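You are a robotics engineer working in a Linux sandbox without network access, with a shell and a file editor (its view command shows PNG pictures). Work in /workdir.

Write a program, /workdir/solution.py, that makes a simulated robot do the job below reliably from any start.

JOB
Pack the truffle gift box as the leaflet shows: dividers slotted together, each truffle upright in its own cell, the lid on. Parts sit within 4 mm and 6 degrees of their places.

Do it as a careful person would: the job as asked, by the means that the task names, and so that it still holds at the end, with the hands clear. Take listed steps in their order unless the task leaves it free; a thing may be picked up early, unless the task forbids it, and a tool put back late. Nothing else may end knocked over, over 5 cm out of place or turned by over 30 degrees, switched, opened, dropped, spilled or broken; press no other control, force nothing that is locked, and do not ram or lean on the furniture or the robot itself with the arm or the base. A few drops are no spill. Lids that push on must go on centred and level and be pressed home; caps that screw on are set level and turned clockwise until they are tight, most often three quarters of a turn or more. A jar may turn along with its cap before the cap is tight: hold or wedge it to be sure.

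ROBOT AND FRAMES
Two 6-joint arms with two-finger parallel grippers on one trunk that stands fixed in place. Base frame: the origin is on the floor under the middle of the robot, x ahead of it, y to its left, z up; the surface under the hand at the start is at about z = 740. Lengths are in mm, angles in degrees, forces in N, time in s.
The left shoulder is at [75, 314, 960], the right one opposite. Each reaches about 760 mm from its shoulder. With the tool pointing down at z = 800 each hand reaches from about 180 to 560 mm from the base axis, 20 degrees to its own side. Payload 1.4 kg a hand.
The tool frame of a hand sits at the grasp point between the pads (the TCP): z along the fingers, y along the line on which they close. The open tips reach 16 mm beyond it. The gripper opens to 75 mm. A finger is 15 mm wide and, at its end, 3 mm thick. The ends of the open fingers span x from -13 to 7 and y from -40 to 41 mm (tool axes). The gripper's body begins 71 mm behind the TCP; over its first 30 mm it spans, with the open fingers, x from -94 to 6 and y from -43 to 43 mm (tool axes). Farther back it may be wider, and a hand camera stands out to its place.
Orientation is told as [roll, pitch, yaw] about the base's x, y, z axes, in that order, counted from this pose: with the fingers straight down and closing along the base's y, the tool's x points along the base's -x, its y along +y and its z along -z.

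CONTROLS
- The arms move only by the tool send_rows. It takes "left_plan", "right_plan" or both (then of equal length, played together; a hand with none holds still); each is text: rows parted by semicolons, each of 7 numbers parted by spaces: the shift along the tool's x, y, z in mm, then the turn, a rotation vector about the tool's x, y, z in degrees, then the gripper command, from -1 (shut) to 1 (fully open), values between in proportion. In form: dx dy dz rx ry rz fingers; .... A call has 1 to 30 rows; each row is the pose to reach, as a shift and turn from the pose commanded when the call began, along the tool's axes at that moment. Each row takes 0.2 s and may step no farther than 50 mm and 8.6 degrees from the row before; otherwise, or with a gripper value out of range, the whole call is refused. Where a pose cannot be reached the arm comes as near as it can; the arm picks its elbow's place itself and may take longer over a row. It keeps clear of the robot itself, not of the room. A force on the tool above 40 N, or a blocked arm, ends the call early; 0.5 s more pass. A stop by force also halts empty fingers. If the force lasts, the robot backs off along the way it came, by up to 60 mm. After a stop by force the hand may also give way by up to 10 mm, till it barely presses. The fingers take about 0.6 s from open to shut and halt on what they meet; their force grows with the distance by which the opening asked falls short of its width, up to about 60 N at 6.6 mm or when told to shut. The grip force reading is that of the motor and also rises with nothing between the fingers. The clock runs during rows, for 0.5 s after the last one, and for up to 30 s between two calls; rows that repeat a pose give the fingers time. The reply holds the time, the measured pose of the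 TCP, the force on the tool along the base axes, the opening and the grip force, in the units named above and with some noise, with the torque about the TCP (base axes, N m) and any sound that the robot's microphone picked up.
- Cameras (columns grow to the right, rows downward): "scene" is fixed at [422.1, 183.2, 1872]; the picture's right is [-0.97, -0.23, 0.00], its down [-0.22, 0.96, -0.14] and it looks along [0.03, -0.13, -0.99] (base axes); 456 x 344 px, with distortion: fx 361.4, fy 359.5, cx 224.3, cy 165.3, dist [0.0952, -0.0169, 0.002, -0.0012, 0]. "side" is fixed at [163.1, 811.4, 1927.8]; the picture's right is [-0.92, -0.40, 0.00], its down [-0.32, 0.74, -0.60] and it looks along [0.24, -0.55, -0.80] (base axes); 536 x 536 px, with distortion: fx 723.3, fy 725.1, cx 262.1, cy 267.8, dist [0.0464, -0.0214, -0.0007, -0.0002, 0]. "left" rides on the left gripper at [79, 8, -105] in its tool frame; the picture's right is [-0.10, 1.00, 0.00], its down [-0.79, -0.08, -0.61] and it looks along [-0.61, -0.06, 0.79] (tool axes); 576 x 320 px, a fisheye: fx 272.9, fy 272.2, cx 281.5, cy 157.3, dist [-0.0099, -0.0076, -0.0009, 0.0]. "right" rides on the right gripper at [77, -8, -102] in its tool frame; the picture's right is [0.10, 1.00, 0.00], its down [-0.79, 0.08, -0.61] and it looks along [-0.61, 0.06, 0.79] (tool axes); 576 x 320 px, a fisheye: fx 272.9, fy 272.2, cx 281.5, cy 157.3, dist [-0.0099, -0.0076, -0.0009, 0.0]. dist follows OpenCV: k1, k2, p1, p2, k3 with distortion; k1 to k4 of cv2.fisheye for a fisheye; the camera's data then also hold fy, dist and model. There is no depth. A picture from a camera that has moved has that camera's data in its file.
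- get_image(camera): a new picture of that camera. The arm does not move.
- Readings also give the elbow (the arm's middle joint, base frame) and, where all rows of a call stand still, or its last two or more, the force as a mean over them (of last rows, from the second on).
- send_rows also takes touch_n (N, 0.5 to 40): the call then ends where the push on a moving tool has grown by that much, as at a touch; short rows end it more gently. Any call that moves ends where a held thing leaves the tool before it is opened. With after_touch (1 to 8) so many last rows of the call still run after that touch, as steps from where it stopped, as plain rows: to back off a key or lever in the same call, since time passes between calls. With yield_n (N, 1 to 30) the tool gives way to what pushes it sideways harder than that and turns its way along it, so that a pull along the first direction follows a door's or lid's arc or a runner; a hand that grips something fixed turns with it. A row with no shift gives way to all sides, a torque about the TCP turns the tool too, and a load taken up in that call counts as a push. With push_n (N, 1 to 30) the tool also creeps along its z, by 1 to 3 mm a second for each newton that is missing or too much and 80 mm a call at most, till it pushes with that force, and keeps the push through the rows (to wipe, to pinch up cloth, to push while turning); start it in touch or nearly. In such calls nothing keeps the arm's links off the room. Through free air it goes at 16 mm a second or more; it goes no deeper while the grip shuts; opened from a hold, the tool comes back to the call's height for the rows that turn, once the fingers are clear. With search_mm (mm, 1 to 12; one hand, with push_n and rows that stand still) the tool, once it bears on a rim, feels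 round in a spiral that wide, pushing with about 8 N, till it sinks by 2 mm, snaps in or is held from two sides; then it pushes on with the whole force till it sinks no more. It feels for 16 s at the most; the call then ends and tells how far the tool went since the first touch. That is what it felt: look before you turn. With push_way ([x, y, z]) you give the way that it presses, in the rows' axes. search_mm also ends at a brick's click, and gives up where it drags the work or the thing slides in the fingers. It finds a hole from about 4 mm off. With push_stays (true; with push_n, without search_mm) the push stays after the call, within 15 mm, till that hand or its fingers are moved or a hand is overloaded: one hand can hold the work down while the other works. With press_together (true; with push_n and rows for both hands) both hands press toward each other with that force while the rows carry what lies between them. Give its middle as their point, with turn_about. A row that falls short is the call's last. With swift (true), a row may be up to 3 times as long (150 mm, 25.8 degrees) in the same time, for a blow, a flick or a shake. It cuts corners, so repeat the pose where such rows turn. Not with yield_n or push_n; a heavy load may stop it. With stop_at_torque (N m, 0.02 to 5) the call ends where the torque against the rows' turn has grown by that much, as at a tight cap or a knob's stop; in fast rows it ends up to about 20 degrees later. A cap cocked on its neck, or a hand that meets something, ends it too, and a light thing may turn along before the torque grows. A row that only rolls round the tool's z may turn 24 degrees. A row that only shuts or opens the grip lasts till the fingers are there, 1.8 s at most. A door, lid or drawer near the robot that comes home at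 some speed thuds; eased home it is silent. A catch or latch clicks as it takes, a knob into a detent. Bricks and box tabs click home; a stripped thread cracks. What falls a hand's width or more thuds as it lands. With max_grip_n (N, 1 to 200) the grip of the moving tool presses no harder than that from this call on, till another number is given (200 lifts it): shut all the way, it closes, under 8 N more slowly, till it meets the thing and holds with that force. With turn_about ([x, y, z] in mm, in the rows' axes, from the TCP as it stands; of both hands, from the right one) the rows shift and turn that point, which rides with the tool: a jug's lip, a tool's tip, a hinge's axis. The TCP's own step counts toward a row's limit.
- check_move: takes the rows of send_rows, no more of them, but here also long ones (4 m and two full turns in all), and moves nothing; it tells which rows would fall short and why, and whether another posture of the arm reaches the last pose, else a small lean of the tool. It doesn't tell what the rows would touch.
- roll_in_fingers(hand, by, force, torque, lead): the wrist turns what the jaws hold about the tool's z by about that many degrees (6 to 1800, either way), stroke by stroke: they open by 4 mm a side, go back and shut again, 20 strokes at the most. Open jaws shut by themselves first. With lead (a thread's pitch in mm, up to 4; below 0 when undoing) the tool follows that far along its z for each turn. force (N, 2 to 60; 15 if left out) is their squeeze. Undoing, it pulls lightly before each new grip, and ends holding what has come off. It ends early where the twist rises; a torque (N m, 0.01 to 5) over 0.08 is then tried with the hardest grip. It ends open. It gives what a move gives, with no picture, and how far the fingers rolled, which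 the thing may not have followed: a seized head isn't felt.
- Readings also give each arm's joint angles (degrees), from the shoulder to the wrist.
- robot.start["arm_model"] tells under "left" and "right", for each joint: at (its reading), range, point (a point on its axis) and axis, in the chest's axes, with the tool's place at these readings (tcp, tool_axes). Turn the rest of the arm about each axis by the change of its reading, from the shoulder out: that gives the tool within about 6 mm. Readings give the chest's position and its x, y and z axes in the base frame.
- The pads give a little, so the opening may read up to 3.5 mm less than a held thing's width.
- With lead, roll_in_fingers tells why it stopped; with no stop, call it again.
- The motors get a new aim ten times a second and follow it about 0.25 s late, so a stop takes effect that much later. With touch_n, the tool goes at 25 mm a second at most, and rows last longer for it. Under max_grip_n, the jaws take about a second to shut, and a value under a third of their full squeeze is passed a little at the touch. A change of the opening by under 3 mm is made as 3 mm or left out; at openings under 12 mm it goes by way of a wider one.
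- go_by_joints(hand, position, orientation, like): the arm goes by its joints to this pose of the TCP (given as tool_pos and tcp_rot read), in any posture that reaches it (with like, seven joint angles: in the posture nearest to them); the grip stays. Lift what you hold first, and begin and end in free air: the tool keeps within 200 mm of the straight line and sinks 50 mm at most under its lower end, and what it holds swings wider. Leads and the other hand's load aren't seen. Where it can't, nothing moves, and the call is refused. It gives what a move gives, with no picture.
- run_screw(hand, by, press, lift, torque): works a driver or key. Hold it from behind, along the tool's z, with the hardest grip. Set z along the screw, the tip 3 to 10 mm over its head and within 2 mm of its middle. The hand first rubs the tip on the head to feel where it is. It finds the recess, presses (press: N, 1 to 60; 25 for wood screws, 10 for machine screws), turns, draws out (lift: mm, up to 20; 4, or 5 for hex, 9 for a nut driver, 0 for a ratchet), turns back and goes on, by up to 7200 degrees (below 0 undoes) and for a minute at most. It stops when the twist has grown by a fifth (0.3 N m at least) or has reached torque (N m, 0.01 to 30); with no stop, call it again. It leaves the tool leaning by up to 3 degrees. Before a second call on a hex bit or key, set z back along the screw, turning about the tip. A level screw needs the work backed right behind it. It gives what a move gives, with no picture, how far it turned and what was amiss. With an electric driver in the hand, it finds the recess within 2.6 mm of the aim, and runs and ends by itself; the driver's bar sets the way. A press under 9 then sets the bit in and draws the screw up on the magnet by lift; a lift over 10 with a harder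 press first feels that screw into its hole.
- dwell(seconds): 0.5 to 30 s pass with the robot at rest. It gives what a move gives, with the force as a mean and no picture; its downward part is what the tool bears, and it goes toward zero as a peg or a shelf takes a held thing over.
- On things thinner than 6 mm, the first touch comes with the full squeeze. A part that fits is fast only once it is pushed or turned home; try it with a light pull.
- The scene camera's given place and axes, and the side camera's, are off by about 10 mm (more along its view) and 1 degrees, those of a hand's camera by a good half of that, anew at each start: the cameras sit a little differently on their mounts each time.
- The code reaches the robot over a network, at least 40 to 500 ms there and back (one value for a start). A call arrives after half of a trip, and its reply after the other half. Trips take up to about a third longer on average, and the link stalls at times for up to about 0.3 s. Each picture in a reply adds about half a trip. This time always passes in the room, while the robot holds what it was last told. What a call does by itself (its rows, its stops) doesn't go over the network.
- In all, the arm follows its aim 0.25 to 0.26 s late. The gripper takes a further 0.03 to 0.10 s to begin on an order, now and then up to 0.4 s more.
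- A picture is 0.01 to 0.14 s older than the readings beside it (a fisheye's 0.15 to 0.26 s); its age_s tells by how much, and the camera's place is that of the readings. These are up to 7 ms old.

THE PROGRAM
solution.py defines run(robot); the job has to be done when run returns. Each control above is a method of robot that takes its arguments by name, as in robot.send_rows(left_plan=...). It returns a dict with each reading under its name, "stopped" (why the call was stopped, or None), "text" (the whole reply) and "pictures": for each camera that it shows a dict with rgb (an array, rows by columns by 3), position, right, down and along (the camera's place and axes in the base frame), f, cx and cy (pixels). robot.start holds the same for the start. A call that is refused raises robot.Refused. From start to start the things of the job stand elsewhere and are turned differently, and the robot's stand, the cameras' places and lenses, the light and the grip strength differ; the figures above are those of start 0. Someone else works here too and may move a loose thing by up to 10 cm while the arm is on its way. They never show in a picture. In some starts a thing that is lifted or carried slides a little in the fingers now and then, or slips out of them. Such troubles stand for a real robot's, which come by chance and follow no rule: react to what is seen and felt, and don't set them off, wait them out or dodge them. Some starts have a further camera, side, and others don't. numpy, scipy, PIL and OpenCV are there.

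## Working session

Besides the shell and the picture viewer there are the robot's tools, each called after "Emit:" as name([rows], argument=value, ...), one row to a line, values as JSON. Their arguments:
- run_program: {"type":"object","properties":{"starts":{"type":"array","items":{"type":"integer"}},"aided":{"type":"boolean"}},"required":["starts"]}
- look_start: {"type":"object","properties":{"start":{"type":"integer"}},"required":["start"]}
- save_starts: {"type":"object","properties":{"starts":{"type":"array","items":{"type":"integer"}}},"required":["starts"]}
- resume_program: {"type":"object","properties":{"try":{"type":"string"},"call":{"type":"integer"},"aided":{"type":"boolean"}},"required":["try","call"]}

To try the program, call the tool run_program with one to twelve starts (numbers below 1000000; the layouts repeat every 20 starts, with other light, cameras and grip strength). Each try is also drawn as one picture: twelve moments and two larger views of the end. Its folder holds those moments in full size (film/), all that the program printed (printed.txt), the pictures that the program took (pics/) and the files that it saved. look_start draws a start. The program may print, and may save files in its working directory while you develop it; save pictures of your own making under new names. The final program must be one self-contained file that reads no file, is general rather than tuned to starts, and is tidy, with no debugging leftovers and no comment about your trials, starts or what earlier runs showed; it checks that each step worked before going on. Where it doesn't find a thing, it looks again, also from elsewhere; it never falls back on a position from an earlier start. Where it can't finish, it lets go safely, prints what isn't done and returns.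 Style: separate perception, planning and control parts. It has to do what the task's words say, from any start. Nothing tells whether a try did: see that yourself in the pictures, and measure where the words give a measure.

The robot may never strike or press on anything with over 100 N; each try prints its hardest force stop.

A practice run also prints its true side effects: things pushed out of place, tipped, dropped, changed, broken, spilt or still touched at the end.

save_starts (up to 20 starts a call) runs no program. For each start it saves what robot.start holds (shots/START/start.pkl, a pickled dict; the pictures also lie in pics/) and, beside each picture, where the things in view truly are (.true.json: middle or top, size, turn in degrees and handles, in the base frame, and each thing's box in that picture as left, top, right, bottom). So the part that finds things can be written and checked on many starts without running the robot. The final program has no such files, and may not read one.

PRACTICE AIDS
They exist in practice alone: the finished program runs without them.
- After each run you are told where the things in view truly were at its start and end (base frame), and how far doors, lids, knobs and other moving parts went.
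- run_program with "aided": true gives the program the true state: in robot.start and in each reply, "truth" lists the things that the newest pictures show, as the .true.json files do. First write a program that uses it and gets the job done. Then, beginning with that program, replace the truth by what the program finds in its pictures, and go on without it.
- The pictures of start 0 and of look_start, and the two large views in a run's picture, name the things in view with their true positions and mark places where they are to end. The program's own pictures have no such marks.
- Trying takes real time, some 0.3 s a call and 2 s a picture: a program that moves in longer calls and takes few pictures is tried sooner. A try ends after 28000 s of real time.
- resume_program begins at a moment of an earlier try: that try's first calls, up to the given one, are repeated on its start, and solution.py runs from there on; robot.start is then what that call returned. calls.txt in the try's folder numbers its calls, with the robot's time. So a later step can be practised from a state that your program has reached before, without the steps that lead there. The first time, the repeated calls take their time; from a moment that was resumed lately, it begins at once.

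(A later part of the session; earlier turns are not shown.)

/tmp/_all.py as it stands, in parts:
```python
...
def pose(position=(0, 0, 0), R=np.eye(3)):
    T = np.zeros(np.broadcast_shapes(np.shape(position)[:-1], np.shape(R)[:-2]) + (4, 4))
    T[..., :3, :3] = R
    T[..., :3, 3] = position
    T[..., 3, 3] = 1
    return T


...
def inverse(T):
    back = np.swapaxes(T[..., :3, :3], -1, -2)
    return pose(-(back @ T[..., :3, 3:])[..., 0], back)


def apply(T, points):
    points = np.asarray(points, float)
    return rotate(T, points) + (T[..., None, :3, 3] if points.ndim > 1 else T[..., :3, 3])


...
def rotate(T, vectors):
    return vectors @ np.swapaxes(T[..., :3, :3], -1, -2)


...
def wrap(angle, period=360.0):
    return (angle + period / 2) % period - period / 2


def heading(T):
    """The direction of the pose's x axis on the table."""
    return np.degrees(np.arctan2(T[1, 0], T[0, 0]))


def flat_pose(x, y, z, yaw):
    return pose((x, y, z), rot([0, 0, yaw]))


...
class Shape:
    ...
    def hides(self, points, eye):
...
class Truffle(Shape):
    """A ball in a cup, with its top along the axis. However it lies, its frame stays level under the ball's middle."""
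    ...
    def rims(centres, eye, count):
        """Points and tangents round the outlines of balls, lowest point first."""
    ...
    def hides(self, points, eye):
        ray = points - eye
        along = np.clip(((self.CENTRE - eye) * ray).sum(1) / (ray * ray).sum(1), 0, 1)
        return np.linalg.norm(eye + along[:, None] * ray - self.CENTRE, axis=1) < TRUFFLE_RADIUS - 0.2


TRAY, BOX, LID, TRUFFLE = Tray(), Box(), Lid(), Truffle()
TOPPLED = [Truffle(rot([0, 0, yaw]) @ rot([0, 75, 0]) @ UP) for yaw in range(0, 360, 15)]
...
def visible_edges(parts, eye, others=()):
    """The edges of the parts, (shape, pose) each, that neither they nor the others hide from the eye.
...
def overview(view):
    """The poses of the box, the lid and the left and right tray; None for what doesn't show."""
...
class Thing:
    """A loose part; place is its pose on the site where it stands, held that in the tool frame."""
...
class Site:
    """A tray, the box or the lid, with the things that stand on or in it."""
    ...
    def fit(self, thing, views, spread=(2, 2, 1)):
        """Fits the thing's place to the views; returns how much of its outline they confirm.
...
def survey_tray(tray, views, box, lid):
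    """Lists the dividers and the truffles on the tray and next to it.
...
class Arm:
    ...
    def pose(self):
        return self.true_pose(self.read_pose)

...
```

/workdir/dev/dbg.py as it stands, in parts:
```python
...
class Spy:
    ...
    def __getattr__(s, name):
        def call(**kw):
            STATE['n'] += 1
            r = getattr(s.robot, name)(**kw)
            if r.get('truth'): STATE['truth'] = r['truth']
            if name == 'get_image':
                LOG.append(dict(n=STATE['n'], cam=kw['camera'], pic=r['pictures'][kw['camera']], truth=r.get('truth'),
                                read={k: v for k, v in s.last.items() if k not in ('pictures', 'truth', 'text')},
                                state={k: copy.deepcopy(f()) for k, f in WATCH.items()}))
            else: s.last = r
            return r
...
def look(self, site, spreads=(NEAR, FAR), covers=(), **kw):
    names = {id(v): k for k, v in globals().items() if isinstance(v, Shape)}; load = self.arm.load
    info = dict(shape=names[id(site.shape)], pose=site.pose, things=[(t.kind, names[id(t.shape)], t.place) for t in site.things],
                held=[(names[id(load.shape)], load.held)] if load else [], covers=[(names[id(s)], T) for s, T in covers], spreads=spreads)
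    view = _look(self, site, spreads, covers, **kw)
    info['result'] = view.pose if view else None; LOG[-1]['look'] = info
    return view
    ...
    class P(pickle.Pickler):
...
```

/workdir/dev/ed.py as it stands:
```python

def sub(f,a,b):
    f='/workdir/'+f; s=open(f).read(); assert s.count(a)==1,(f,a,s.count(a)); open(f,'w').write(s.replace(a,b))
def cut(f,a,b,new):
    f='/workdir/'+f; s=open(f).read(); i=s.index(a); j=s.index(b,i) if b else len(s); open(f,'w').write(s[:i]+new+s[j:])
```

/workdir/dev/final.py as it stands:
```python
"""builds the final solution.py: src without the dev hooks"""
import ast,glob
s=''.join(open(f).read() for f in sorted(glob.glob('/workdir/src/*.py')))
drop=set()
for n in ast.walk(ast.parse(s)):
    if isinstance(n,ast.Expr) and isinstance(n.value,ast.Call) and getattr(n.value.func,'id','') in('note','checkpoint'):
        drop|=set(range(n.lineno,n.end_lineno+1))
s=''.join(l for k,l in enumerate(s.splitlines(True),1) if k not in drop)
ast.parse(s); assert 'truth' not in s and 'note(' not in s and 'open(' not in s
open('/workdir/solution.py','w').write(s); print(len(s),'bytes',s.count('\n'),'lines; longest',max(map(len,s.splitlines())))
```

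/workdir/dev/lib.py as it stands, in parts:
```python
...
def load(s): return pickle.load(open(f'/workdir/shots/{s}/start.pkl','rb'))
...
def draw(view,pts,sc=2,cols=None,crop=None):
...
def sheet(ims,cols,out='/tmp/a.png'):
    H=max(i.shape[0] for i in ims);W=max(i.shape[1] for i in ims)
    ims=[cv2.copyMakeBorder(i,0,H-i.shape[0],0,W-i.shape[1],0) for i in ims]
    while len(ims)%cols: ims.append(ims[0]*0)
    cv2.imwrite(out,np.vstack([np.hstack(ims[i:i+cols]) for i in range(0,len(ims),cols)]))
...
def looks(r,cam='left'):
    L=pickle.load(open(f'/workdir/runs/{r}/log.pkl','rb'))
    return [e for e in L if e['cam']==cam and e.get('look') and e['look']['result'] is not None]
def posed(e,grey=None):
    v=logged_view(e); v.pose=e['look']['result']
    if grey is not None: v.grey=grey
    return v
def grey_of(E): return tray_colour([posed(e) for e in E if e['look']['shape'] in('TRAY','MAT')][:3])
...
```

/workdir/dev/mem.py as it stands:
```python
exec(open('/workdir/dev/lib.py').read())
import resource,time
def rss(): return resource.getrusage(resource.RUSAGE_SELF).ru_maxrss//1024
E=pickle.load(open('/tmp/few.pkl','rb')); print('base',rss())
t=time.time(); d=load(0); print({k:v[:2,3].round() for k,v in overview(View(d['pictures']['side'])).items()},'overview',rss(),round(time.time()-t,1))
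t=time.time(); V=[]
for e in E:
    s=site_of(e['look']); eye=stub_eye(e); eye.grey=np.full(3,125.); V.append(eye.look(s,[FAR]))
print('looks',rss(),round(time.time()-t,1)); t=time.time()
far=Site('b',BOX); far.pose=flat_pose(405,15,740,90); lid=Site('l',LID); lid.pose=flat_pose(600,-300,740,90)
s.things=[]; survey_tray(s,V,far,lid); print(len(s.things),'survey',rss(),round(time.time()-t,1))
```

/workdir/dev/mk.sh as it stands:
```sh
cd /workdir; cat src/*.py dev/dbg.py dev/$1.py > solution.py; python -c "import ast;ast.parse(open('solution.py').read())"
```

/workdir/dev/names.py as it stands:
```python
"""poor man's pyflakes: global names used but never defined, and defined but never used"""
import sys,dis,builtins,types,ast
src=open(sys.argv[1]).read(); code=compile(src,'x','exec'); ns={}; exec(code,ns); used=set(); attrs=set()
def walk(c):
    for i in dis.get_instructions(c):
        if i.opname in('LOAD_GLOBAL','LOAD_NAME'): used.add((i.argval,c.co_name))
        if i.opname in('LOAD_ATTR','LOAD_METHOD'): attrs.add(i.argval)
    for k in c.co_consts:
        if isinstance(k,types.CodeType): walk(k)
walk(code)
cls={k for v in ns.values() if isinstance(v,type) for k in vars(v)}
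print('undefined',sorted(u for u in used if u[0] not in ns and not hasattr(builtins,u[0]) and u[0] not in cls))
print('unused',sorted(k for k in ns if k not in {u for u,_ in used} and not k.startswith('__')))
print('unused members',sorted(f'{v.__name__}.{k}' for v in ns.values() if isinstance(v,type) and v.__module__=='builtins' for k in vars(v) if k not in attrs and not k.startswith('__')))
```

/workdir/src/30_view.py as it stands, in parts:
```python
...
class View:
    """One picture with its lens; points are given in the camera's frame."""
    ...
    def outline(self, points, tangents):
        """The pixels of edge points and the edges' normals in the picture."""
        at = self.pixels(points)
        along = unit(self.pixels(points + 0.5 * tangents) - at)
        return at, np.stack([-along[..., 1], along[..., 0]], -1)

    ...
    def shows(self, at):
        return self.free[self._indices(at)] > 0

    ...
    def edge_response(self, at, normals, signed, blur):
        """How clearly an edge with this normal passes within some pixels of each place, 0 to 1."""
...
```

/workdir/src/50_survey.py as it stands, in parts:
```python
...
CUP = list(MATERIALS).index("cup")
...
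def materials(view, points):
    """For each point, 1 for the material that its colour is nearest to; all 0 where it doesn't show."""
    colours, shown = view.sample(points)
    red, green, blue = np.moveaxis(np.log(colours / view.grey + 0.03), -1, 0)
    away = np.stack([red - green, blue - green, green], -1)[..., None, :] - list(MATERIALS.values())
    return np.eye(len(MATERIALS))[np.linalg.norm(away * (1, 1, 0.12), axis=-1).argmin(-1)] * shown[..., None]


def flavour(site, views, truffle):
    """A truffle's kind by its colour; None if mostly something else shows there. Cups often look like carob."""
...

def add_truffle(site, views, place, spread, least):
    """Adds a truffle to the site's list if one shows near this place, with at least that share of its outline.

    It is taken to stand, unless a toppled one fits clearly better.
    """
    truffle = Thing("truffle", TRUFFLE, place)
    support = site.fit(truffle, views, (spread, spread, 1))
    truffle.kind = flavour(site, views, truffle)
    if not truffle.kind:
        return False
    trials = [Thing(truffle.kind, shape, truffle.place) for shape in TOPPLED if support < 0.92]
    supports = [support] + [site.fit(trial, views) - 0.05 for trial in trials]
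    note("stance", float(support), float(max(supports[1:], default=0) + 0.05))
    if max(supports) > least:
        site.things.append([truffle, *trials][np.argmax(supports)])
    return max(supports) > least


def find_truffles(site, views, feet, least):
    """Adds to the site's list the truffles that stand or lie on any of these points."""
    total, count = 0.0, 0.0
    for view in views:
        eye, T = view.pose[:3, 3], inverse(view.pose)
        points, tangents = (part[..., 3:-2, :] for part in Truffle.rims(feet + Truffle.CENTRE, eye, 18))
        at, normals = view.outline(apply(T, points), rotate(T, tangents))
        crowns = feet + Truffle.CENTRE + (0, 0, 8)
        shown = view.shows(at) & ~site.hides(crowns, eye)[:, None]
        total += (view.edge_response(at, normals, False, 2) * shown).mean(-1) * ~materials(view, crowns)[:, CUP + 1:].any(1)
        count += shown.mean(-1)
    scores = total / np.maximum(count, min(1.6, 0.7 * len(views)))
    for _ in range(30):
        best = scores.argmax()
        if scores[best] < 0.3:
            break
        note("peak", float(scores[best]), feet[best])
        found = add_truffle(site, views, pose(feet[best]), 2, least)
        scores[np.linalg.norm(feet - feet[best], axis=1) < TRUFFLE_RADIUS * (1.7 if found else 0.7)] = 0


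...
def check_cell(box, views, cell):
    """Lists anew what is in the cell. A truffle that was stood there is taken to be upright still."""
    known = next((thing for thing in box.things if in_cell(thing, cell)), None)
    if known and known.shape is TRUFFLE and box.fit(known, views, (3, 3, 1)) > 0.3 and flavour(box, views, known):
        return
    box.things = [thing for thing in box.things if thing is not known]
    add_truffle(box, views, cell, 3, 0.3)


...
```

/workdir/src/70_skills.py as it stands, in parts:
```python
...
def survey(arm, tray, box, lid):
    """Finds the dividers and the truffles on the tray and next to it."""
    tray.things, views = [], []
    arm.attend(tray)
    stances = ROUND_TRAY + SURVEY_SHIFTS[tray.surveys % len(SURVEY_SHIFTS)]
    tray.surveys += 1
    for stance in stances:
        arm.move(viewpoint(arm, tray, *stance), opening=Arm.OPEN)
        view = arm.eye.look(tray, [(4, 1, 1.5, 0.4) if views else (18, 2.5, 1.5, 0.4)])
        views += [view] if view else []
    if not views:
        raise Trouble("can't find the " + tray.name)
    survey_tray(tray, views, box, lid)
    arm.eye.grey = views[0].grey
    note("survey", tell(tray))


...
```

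```bash
cd /workdir; grep " survey \| righting\| stray\| rescued\| inspect\| centred\| room -" runs/036_start1013/notes.txt | cut -c1-420; cat > /tmp/t.py <<'EOF'
exec(open('/workdir/dev/lib.py').read())
REC=[]
def note(tag,*a,**k):
    if tag in('peak','flavour','stance'): REC.append(' '.join([tag,*['%.2f'%x if isinstance(x,float) else str(x) for x in a]]))
r='036_start1013'; E=looks(r); grey=grey_of(E); ims=[]
S=[e for e in E if e['look']['shape']=='TRAY'][:3]; V=[posed(e,grey) for e in S]
tray=Site('t',TRAY); tray.pose=S[-1]['look']['pose']
far=Site('b',BOX); far.pose=flat_pose(405,15,740,90); lid=Site('l',LID); lid.pose=flat_pose(600,-300,740,90)
survey_tray(tray,V,far,lid); print(*REC[-9:],sep='\n')
for v in V:
    eye=v.pose[:3,3]; Q=visible_edges([(t.shape,t.place) for t in tray.things if t.shape in TOPPLED],eye).points
    ims.append(draw(v,[apply(inverse(v.pose),Q)],sc=1.2,crop=(60,30,520,320),cols=[(0,0,255)]*5))
sheet(ims,3)
EOF
python /tmp/t.py
```

```text
  51  156 survey [('lon', 658, 342, 748), ('lon', 699, 337, 748), ('car', 470, 315, 748), ('car', 469, 257, 748), ('car', 471, 373, 748), ('car', 472, 431, 748), ('coc', 530, 314, 748), ('ras', 591, 370, 748), ('ras', 589, 312, 748), ('coc', 529, 256, 748), ('coc', 531, 372, 748), ('ras', 593, 428, 748), ('ras', 589, 255, 748), ('coc', 533, 430, 748), ('coc', 563, 426, 748, 'az103')]
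 135  374 survey [('sho', 519, -282, 748), ('sho', 485, -282, 748), ('sho', 450, -282, 748)]
 391  951 righting (np.float64(-1.8217403056094383), 0, 20, 0, 20)
 399  969 stray [405.76 432.16 748.  ] []
 405  983 rescued []
 411  998 survey [('ras', 461, 311, 748), ('ras', 464, 369, 748), ('ras', 458, 253, 748), ('ras', 468, 426, 748), ('coc', 513, 341, 748)]
 522 1247 inspect -0.6,-0.8 -3.4,-4.4 -2.6,+2.8 -1.2,+0.1 +0.1,-0.1 +0.4,-0.5 -0.3,+0.3 -0.3,+0.6 +0.2,-0.6 -0.1,-0.2 +0.0,+0.5 -1.3,-0.5
 535 1278 centred [-3.75  0.34] []
 551 1310 centred [-1.67 -0.64] []
 555 1320 inspect -0.4,-0.9 -3.7,-0.0 -2.1,-1.0 -1.0,+0.0 +0.2,-0.2 +0.4,-0.5 -0.3,+0.2 -0.3,+0.6 +0.2,-0.6 -0.0,-0.4 +0.1,+0.5 -1.1,-0.8
 566 1346 centred [-0.91  0.37] []
 570 1358 inspect -0.6,-0.6 -1.6,+0.5 -1.8,-1.2 -0.9,+0.0 +0.2,-0.1 +0.5,-0.5 -0.4,+0.3 -0.4,+0.6 -0.0,-0.6 +0.1,-0.3 +0.2,+0.6 -1.2,-0.5
peak 0.61 [-54.8  85.4   8. ]
flavour coconut 1.00 [  0.   158.59   0.     2.87   0.     0.     0.  ]
stance 0.95 0.05
peak 0.32 [-24.8  82.9   8. ]
flavour coconut 1.00 [  0.   145.01   9.58   4.82   0.     0.     0.  ]
stance 0.44 0.65
peak 0.31 [107.7 -97.1   8. ]
flavour coconut 0.90 [  0.   175.91   0.     0.    20.27   0.     0.  ]
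stance 0.28 0.38
```

View /tmp/a.png

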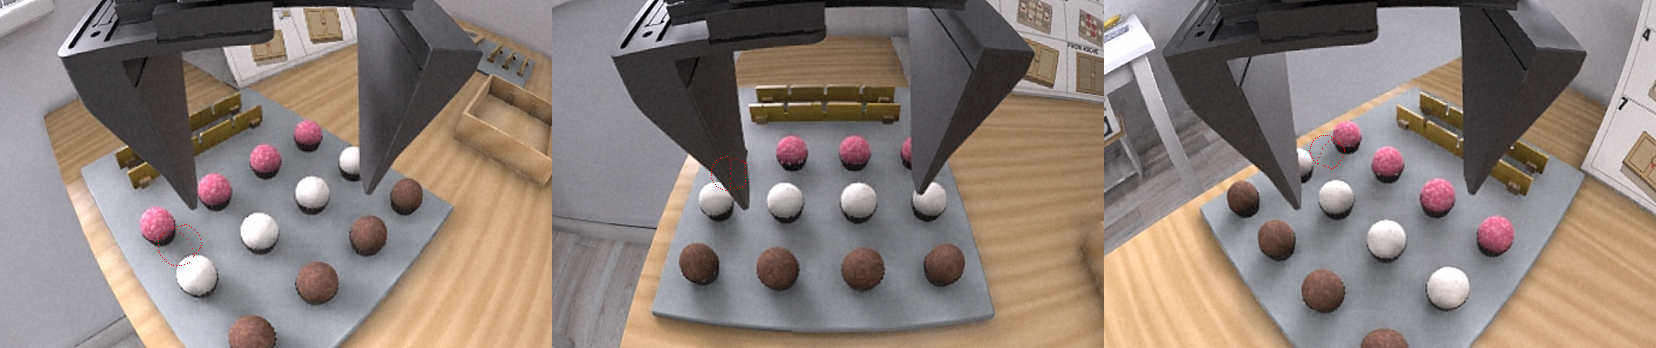

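```bash
cd /workdir; for f in $(ls -d runs/029* runs/030* runs/027* runs/026* 2>/dev/null); do [ -f $f/notes.txt ] && { echo -n "$f: "; awk '$3=="peak"{p=$4} $3=="stance" && $5-0.05>$4 && $5>0.55 {printf "%s/%s/%s ", p,$4,$5}' $f/notes.txt | cut -c1-700; echo; }; done; echo ghosts; for f in runs/031* runs/035* runs/036*; do awk -v f=$f '$3=="peak"{p=$4} $3=="stance" && ($5>0.55||$4>0.5) && $4<0.7 {printf "%s:%s/%s/%s ", substr(f,15),p,$4,$5}' $f/notes.txt; done | cut -c1-1200
```

```text
runs/026_start104: 
runs/027_start104: 
runs/029_start110: 
runs/030_start110: 0.78/0.77/0.88 0.79/0.81/0.87 0.65/0.60/0.94 0.31/0.56/0.72 0.66/0.57/0.96 0.34/0.42/0.58 0.34/0.54/0.68 0.48/0.75/0.89 0.65/0.59/0.93 0.33/0.41/0.58 0.33/0.55/0.69 0.63/0.61/0.94 0.34/0.57/0.75 0.49/0.70/0.92 0.68/0.59/0.96 0.33/0.41/0.58 0.33/0.57/0.80 0.47/0.75/0.88 0.66/0.69/0.84 0.44/0.66/0.85 0.69/0.61/0.95 0.68/0.66/0.84 0.49/0.72/0.92 0.65/0.71/0.86 0.49/0.70/0.91 0.37/0.47/0.59 0.66/0.56/0.85 0.51/0.73/0.90 0.35/0.44/0.56 0.31/0.50/0.62 0.66/0.67/0.88 0.32/0.45/0.58 0.32/0.38/0.57 

ghosts
108:0.31/0.51/0.56 115:0.34/0.51/0.50 118:0.35/0.51/0.46 1003:0.31/0.31/0.66 1015:0.33/0.47/0.57 1015:0.30/0.50/0.57 1015:0.34/0.45/0.60 1015:0.38/0.45/0.57 1015:0.32/0.50/0.56 1015:0.33/0.42/0.58 1015:0.33/0.54/0.48 1015:0.33/0.47/0.57 1015:0.31/0.51/0.52 1006:0.32/0.52/0.55 1009:0.71/0.68/0.66 1009:0.67/0.60/0.61 1009:0.65/0.59/0.57 1009:0.52/0.66/0.63 1009:0.52/0.68/0.66 1009:0.48/0.58/0.69 1009:0.38/0.64/0.52 1009:0.33/0.65/0.58 1009:0.56/0.69/0.59 1009:0.53/0.67/0.52 1009:0.64/0.59/0.64 1009:0.57/0.55/0.58 1009:0.53/0.58/0.69 1009:0.53/0.63/0.55 1013:0.32/0.44/0.62 1014:0.34/0.37/0.63 1016:0.32/0.52/0.72 
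```

```bash
cd /workdir; cat > /tmp/e.py <<'EOF'
import sys; sys.path.insert(0,'/workdir/dev')
from ed import *
cut('src/50_survey.py','def add_truffle(','    for _ in range(30):','''def add_truffle(site, views, place, spread, least, least_toppled):
    """Adds a truffle to the site's list if one shows near this place, with at least that share of its outline.

    It is taken to stand, unless a toppled one fits clearly better.
    """
    truffle = Thing("truffle", TRUFFLE, place)
    support = site.fit(truffle, views, (spread, spread, 1))
    truffle.kind = flavour(site, views, truffle)
    if not truffle.kind:
        return False
    trials = [Thing(truffle.kind, shape, truffle.place) for shape in TOPPLED if support < 0.92]
    supports = [site.fit(trial, views) for trial in trials]
    note("stance", float(support), float(max(supports, default=0)))
    if max(supports, default=0) > support + 0.05:
        truffle, support, least = trials[np.argmax(supports)], max(supports), least_toppled
    if support > least:
        site.things.append(truffle)
    return support > least


def ball_scores(site, views, feet):
    """How much the views look as if a truffle's ball were over each of these points, 0 to 1."""
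    total, count = 0.0, 0.0
    for view in views:
        eye, T = view.pose[:3, 3], inverse(view.pose)
        points, tangents = (part[..., 3:-2, :] for part in Truffle.rims(feet + Truffle.CENTRE, eye, 18))
        at, normals = view.outline(apply(T, points), rotate(T, tangents))
        crowns = feet + Truffle.CENTRE + (0, 0, 8)
        shown = view.shows(at) & ~site.hides(crowns, eye)[:, None]
        total += (view.edge_response(at, normals, False, 2) * shown).mean(-1) * ~materials(view, crowns)[:, CUP + 1:].any(1)
        count += shown.mean(-1)
    return total / np.maximum(count, min(1.6, 0.7 * len(views)))


def find_truffles(site, views, feet, least):
    """Adds to the site's list the truffles that stand or lie on any of these points."""
    scores = np.concatenate([ball_scores(site, views, part) for part in np.array_split(feet, 8)])
''')
sub('src/50_survey.py','pose(feet[best]), 2, least)','pose(feet[best]), 2, least, 0.8)')
sub('src/50_survey.py','add_truffle(box, views, cell, 3, 0.3)','add_truffle(box, views, cell, 3, 0.3, 0.35)')
EOF
python /tmp/e.py; python dev/mem.py; J=2 OMP_NUM_THREADS=1 python dev/reg1.py 036_start1009 036_start1013 036_start1016 035_start1003 2>&1 | cut -c1-150; grep -n " survey \| strays " runs/030_start110/notes.txt | grep az | cut -c1-50,200-420 | head -12
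```

```text
base 93
{'left': array([579., 355.]), 'right': array([ 574., -279.]), 'lid': array([ 632., -272.]), 'box': array([561., -36.])} overview 187 5.3
looks 188 2.5
14 survey 254 9.3
036_1009 car4 coc3 lon2 ras4 peaks 0.31|0.00 sup 0.24|0.00 al 5.5
036_1013 car4 coc4 lon2 ras4 peaks 0.61|0.32 sup 0.85|0.45 al 0.4 | box share 0.87 ratio 114.1 votes 75 ok 12
036_1016 car4 coc4 lon2 ras4 peaks 0.60|0.00 sup 0.85|0.00 al 0.5 | box share 0.81 ratio 52.6 votes 73 ok 12
035_1003 car4 coc4 lon2 ras4 peaks 0.60|0.31 sup 0.85|0.25 al 0.3 | box share 0.87 ratio 89.4 votes 68 ok 12
95: 420  185 survey [('car', 348, 412, 748), ('car
199: 429  202 survey [('car', 312, 196, 740, 'az10
575: 465  268 strays [('car', 363, 76, 745), ('carras', 409, 29, 745, 'az87')] 6
956: 514  368 strays [('car', 363, 77, 745), ('car2')] 5
1122: 550  434 survey [('car', 409, 391, 748), ('c
1270: 560  456 strays [('car', 363, 76, 745), ('ca
1452: 595  521 strays [('car', 363, 76, 745), ('ca
1631: 601  535 survey [('car', 409, 389, 748), ('c
1822: 643  613 strays [('car', 363, 76, 745), ('ca
2001: 649  628 survey [('car', 409, 389, 748), ('c
2223: 685  694 survey [('car', 356, 337, 748), ('c 'az-92')]
2370: 695  715 strays [('car', 363, 75, 745), ('ca
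```

Emit:
save_starts(starts=[3000,3001,3002,3003,3004,3005,3006,3007,3008,3009,3010,3011,3012,3013,3014,3015,3016,3017,3018,3019])

```text
shots/3000: start.pkl, pics/000_scene.true.json, pics/000_right.true.json, pics/000_left.true.json, pics/000_side.true.json
shots/3001: start.pkl, pics/000_scene.true.json, pics/000_right.true.json, pics/000_left.true.json, pics/000_side.true.json
shots/3002: start.pkl, pics/000_scene.true.json, pics/000_right.true.json, pics/000_left.true.json, pics/000_side.true.json
shots/3003: start.pkl, pics/000_scene.true.json, pics/000_right.true.json, pics/000_left.true.json, pics/000_side.true.json
shots/3004: start.pkl, pics/000_scene.true.json, pics/000_right.true.json, pics/000_left.true.json, pics/000_side.true.json
shots/3005: start.pkl, pics/000_scene.true.json, pics/000_right.true.json, pics/000_left.true.json, pics/000_side.true.json
shots/3006: start.pkl, pics/000_scene.true.json, pics/000_right.true.json, pics/000_left.true.json, pics/000_side.true.json
shots/3007: start.pkl, pics/000_scene.true.json, pics/000_right.true.json, pics/000_left.true.json, pics/000_side.true.json
shots/3008: start.pkl, pics/000_scene.true.json, pics/000_right.true.json, pics/000_left.true.json, pics/000_side.true.json
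shots/3009: start.pkl, pics/000_scene.true.json, pics/000_right.true.json, pics/000_left.true.json, pics/000_side.true.json
shots/3010: start.pkl, pics/000_scene.true.json, pics/000_right.true.json, pics/000_left.true.json, pics/000_side.true.json
shots/3011: start.pkl, pics/000_scene.true.json, pics/000_right.true.json, pics/000_left.true.json, pics/000_side.true.json
shots/3012: start.pkl, pics/000_scene.true.json, pics/000_right.true.json, pics/000_left.true.json, pics/000_side.true.json
shots/3013: start.pkl, pics/000_scene.true.json, pics/000_right.true.json, pics/000_left.true.json, pics/000_side.true.json
shots/3014: start.pkl, pics/000_scene.true.json, pics/000_right.true.json, pics/000_left.true.json, pics/000_side.true.json
shots/3015: start.pkl, pics/000_scene.true.json, pics/000_right.true.json, pics/000_left.true.json, pics/000_side.true.json
shots/3016: start.pkl, pics/000_scene.true.json, pics/000_right.true.json, pics/000_left.true.json, pics/000_side.true.json
shots/3017: start.pkl, pics/000_scene.true.json, pics/000_right.true.json, pics/000_left.true.json, pics/000_side.true.json
shots/3018: start.pkl, pics/000_scene.true.json, pics/000_right.true.json, pics/000_left.true.json, pics/000_side.true.json
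shots/3019: start.pkl, pics/000_scene.true.json, pics/000_right.true.json, pics/000_left.true.json, pics/000_side.true.json
```

Emit:
save_starts(starts=[3100,3101,3102,3103,3104,3105,3106,3107,3108,3109,3110,3111,3112,3113,3114,3115,3116,3117,3118,3119])

```text
shots/3100: start.pkl, pics/000_scene.true.json, pics/000_right.true.json, pics/000_left.true.json, pics/000_side.true.json
shots/3101: start.pkl, pics/000_scene.true.json, pics/000_right.true.json, pics/000_left.true.json, pics/000_side.true.json
shots/3102: start.pkl, pics/000_scene.true.json, pics/000_right.true.json, pics/000_left.true.json, pics/000_side.true.json
shots/3103: start.pkl, pics/000_scene.true.json, pics/000_right.true.json, pics/000_left.true.json, pics/000_side.true.json
shots/3104: start.pkl, pics/000_scene.true.json, pics/000_right.true.json, pics/000_left.true.json, pics/000_side.true.json
shots/3105: start.pkl, pics/000_scene.true.json, pics/000_right.true.json, pics/000_left.true.json, pics/000_side.true.json
shots/3106: start.pkl, pics/000_scene.true.json, pics/000_right.true.json, pics/000_left.true.json, pics/000_side.true.json
shots/3107: start.pkl, pics/000_scene.true.json, pics/000_right.true.json, pics/000_left.true.json, pics/000_side.true.json
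shots/3108: start.pkl, pics/000_scene.true.json, pics/000_right.true.json, pics/000_left.true.json, pics/000_side.true.json
shots/3109: start.pkl, pics/000_scene.true.json, pics/000_right.true.json, pics/000_left.true.json, pics/000_side.true.json
shots/3110: start.pkl, pics/000_scene.true.json, pics/000_right.true.json, pics/000_left.true.json, pics/000_side.true.json
shots/3111: start.pkl, pics/000_scene.true.json, pics/000_right.true.json, pics/000_left.true.json, pics/000_side.true.json
shots/3112: start.pkl, pics/000_scene.true.json, pics/000_right.true.json, pics/000_left.true.json, pics/000_side.true.json
shots/3113: start.pkl, pics/000_scene.true.json, pics/000_right.true.json, pics/000_left.true.json, pics/000_side.true.json
shots/3114: start.pkl, pics/000_scene.true.json, pics/000_right.true.json, pics/000_left.true.json, pics/000_side.true.json
shots/3115: start.pkl, pics/000_scene.true.json, pics/000_right.true.json, pics/000_left.true.json, pics/000_side.true.json
shots/3116: start.pkl, pics/000_scene.true.json, pics/000_right.true.json, pics/000_left.true.json, pics/000_side.true.json
shots/3117: start.pkl, pics/000_scene.true.json, pics/000_right.true.json, pics/000_left.true.json, pics/000_side.true.json
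shots/3118: start.pkl, pics/000_scene.true.json, pics/000_right.true.json, pics/000_left.true.json, pics/000_side.true.json
shots/3119: start.pkl, pics/000_scene.true.json, pics/000_right.true.json, pics/000_left.true.json, pics/000_side.true.json
```

```bash
cd /workdir; cat > dev/reg3.py <<'EOF'
exec(open('/workdir/dev/lib.py').read())
from multiprocessing import Pool
def one(s):
    cv2.setNumThreads(1); d=load(s); out='%d'%s
    J=json.load(open(f'shots/{s}/pics/000_scene.true.json')); J=J if isinstance(J,list) else J.get('things',J)
    box=next(t for t in J if t['name']=='gift box')
    v=View(d['pictures']['scene']); f=overview(v)
    out+=' '+' '.join('%s %s'%(k[:2],'NONE' if T is None else '%d,%d'%tuple(T[:2,3]-({'box':box['centre'][:2],'left':(583,350),'right':(575,-275),'lid':(635,-275)}[k]))) for k,T in f.items())
    if f['box'] is not None: out+=' yaw %d'%wrap(heading(f['box'])-box['yaw'],180)
    for c in ('scene','left','right'):
        v=View(d['pictures'][c]); p=v.rgb[v.free>0]; out+=' | %d %2d%%'%(p.mean(),100*(p.max(1)>250).mean())
    return out
with Pool(2) as p:
    for o in p.imap(one,[int(a) for a in sys.argv[1:]]): print(o,flush=True)
EOF
OMP_NUM_THREADS=1 python dev/reg3.py $(seq 3000 3019) $(seq 3100 3119)
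```

```text
3000 le 32,0 ri 40,0 li 40,-1 bo 31,0 yaw 0 | 125  5% | 113  0% | 105  0%
3001 le 8,-31 ri 6,-31 li 5,-31 bo 1,-31 yaw 0 | 113  0% | 120  0% | 133  1%
3002 le 12,7 ri 24,5 li 24,5 bo 13,4 yaw 0 | 119  0% | 89  0% | 104  0%
3003 le -18,17 ri -7,10 li -9,14 bo -17,15 yaw 0 | 128  0% | 114  0% | 111  0%
3004 le -13,0 ri 0,-6 li 2,-5 bo -10,-5 yaw 0 | 96  0% | 107  0% | 120  4%
3005 le -7,9 ri 4,-2 li 2,-1 bo -3,0 yaw 0 | 122  0% | 90  0% | 102  0%
3006 le 13,0 ri 21,-2 li 21,-2 bo 11,-1 yaw 0 | 121  0% | 95  0% | 111  0%
3007 le -17,1 ri -14,-2 li -15,0 bo -20,0 yaw 0 | 118  0% | 108  0% | 107  0%
3008 le -15,-6 ri 1,-9 li 0,-4 bo -8,-4 yaw 0 | 131  1% | 101  0% | 117  0%
3009 le 18,-7 ri 23,-11 li 21,-11 bo 12,-12 yaw 0 | 107  0% | 100  0% | 107  0%
3010 le 2,18 ri 4,16 li 4,15 bo -1,17 yaw 0 | 119  1% | 102  0% | 105  0%
3011 le 7,-1 ri 12,-5 li 11,-5 bo 3,-5 yaw 0 | 127  1% | 95  0% | 116  0%
3012 le -21,11 ri -4,7 li -3,8 bo -17,9 yaw 0 | 128  0% | 110  0% | 104  0%
3013 le -7,-10 ri -5,-14 li -7,-11 bo -10,-11 yaw 0 | 110  0% | 80  0% | 96  0%
3014 le 30,-1 ri 26,-3 li 26,-4 bo 23,-3 yaw 0 | 120  0% | 126  0% | 139  0%
3015 le 8,1 ri 18,-1 li 15,0 bo 5,0 yaw 0 | 95  0% | 85  0% | 104  0%
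3016 le -6,-23 ri -2,-32 li -3,-32 bo -10,-30 yaw 0 | 117  0% | 111  0% | 133  0%
3017 le -28,24 ri -14,22 li -12,21 bo -24,23 yaw 0 | 101  0% | 113  1% | 99  0%
3018 le -14,-3 ri 2,-2 li 2,-1 bo -7,-2 yaw 0 | 129  0% | 114  0% | 102  0%
3019 le -17,7 ri -8,12 li -6,11 bo -16,12 yaw 0 | 131  0% | 100  0% | 108  0%
3100 le 15,-2 ri 19,-5 li 20,-6 bo 14,-5 yaw 0 | 107  0% | 109  0% | 129  0%
3101 le 9,-16 ri 12,-18 li 12,-19 bo 6,-18 yaw 0 | 100  0% | 99  0% | 104  0%
3102 le -16,-14 ri 0,-15 li 0,-13 bo -11,-15 yaw 1 | 146  6% | 101  0% | 106  0%
3103 le 23,2 ri 28,1 li 27,2 bo 20,3 yaw 0 | 119  0% | 109  0% | 121  0%
3104 le 4,11 ri 20,8 li 18,11 bo 6,10 yaw 0 | 131  2% | 105  0% | 102  0%
3105 le 0,14 ri 21,3 li 18,6 bo 8,6 yaw 0 | 126  1% | 101  0% | 106  0%
3106 le -8,-2 ri 1,-7 li 1,-7 bo -7,-6 yaw 0 | 99  0% | 110  0% | 104  0%
3107 le 21,2 ri 29,0 li 27,2 bo 19,2 yaw 0 | 130  0% | 94  0% | 112  0%
3108 le -19,28 ri -2,31 li 0,31 bo -10,31 yaw 0 | 114  0% | 109  0% | 120  0%
3109 le 19,0 ri 31,0 li 30,0 bo 20,0 yaw 0 | 117  0% | 118  2% | 128  3%
3110 le -21,-1 ri -13,-4 li -12,-4 bo -22,-2 yaw 0 | 126  0% | 94  0% | 79  0%
3111 le 1,-1 ri 12,-3 li 13,-3 bo 3,-3 yaw 0 | 128  0% | 119  0% | 126  0%
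3112 le 25,0 ri 15,-1 li 14,-3 bo 13,-3 yaw -1 | 129  0% | 109  0% | 98  0%
3113 le -3,-1 ri 6,-4 li 6,-4 bo -2,-3 yaw 0 | 121  0% | 104  0% | 103  0%
3114 le 5,-13 ri 8,-15 li 7,-13 bo 3,-13 yaw 0 | 107  0% | 109  0% | 111  0%
3115 le 7,13 ri 14,10 li 14,10 bo 6,11 yaw 0 | 123  0% | 108  0% | 110  0%
3116 le 22,19 ri 27,15 li 27,15 bo 20,16 yaw 0 | 122  0% | 113  0% | 130  0%
3117 le 8,-8 ri 14,-10 li 12,-8 bo 5,-8 yaw 0 | 130  0% | 110  0% | 127  0%
3118 le 1,-29 ri 3,-31 li 3,-31 bo 0,-29 yaw 0 | 124  1% | 97  0% | 101  0%
3119 le -13,-9 ri 3,-7 li 3,-5 bo -8,-5 yaw 1 | 134  0% | 111  0% | 123  0%
```

```bash
cd /workdir; ls runs/036_start1009/pics | sed -n '20,24p'; cat > /tmp/e.py <<'EOF'
import sys; sys.path.insert(0,'/workdir/dev')
from ed import *
sub('src/70_skills.py','''        view = arm.eye.look(tray, [(4, 1, 1.5, 0.4) if views else (18, 2.5, 1.5, 0.4)])
''','''        view = arm.eye.look(tray, [(*spread, 1.5, 0.4) for spread in ((4, 1) if views else (18, 2.5), (35, 6))])
''')
sub('dev/dbg.py',"pic=r['pictures'][kw['camera']], truth","pic={k: v for k, v in r['pictures'][kw['camera']].items() if k != 'rgb'}, truth")
sub('dev/lib.py',"""    L=pickle.load(open(f'/workdir/runs/{r}/log.pkl','rb'))
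    return [e""","""    L=load_log(r)
    return [e""")
open('/workdir/dev/lib.py','a').write('''
class LazyPic(dict):
    def __missing__(s,k):
        if k!='rgb': raise KeyError(k)
        return cv2.imread(s['path'])[...,::-1].copy()
def load_log(r):
    L=pickle.load(open(f'/workdir/runs/{r}/log.pkl','rb'))
    for e in L: e['pic']=LazyPic(e['pic'],path='/workdir/runs/%s/pics/%03d_%s.png'%(r,e['n'],e['cam']))
    return L
''')
EOF
python /tmp/e.py; python - <<'EOF'
exec(open('/workdir/dev/lib.py').read())
e=looks('036_start1009')[20]; print(e['n'],e['pic']['path']); import os; print(os.path.exists(e['pic']['path']) and np.abs(cv2.imread(e['pic']['path'])[...,::-1].astype(int)-e['pic']['rgb']).max())
print([x['n'] for x in load_log('036_start1009')][:14])
EOF
sh dev/mk.sh e8; python dev/final.py >/dev/null; python dev/names.py solution.py; sh dev/mk.sh e8
```

```text
019_left.png
020_scene.json
020_scene.png
023_left.json
023_left.png
82 /workdir/runs/036_start1009/pics/082_left.png
False
[4, 6, 8, 12, 14, 16, 17, 19, 21, 23, 30, 32, 34, 36]
undefined []
unused ['run']
unused members []
```

```bash
cd /workdir; python - <<'EOF'
import sys; sys.path.insert(0,'/workdir/dev')
from ed import *
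sub('dev/lib.py',"""    for e in L: e['pic']=LazyPic(e['pic'],path='/workdir/runs/%s/pics/%03d_%s.png'%(r,e['n'],e['cam']))
""","""    P=sorted(p for p in glob.glob(f'/workdir/runs/{r}/pics/*.png') if not p.split('/')[-1].startswith('000'))
    P.sort(key=lambda p:int(p.split('/')[-1].split('_')[0]))
    for e,p in zip(L,P[-len(L):] if len(P)>=len(L) else [None]*len(L)): e['pic']=LazyPic(e['pic'],path=p)
""")
exec(open('/workdir/dev/lib.py').read())
L=load_log('036_start1009'); print(len(L),len(glob.glob('runs/036_start1009/pics/*.png')))
for e in L[::60]: print(e['n'],e['pic']['path'],np.abs(cv2.imread(e['pic']['path'])[...,::-1].astype(int)-e['pic']['rgb']).max())
EOF
```

```text
190 194
4 /workdir/runs/036_start1009/pics/004_right.png 0
190 /workdir/runs/036_start1009/pics/223_right.png 0
375 /workdir/runs/036_start1009/pics/420_left.png 0
508 /workdir/runs/036_start1009/pics/558_left.png 0
```

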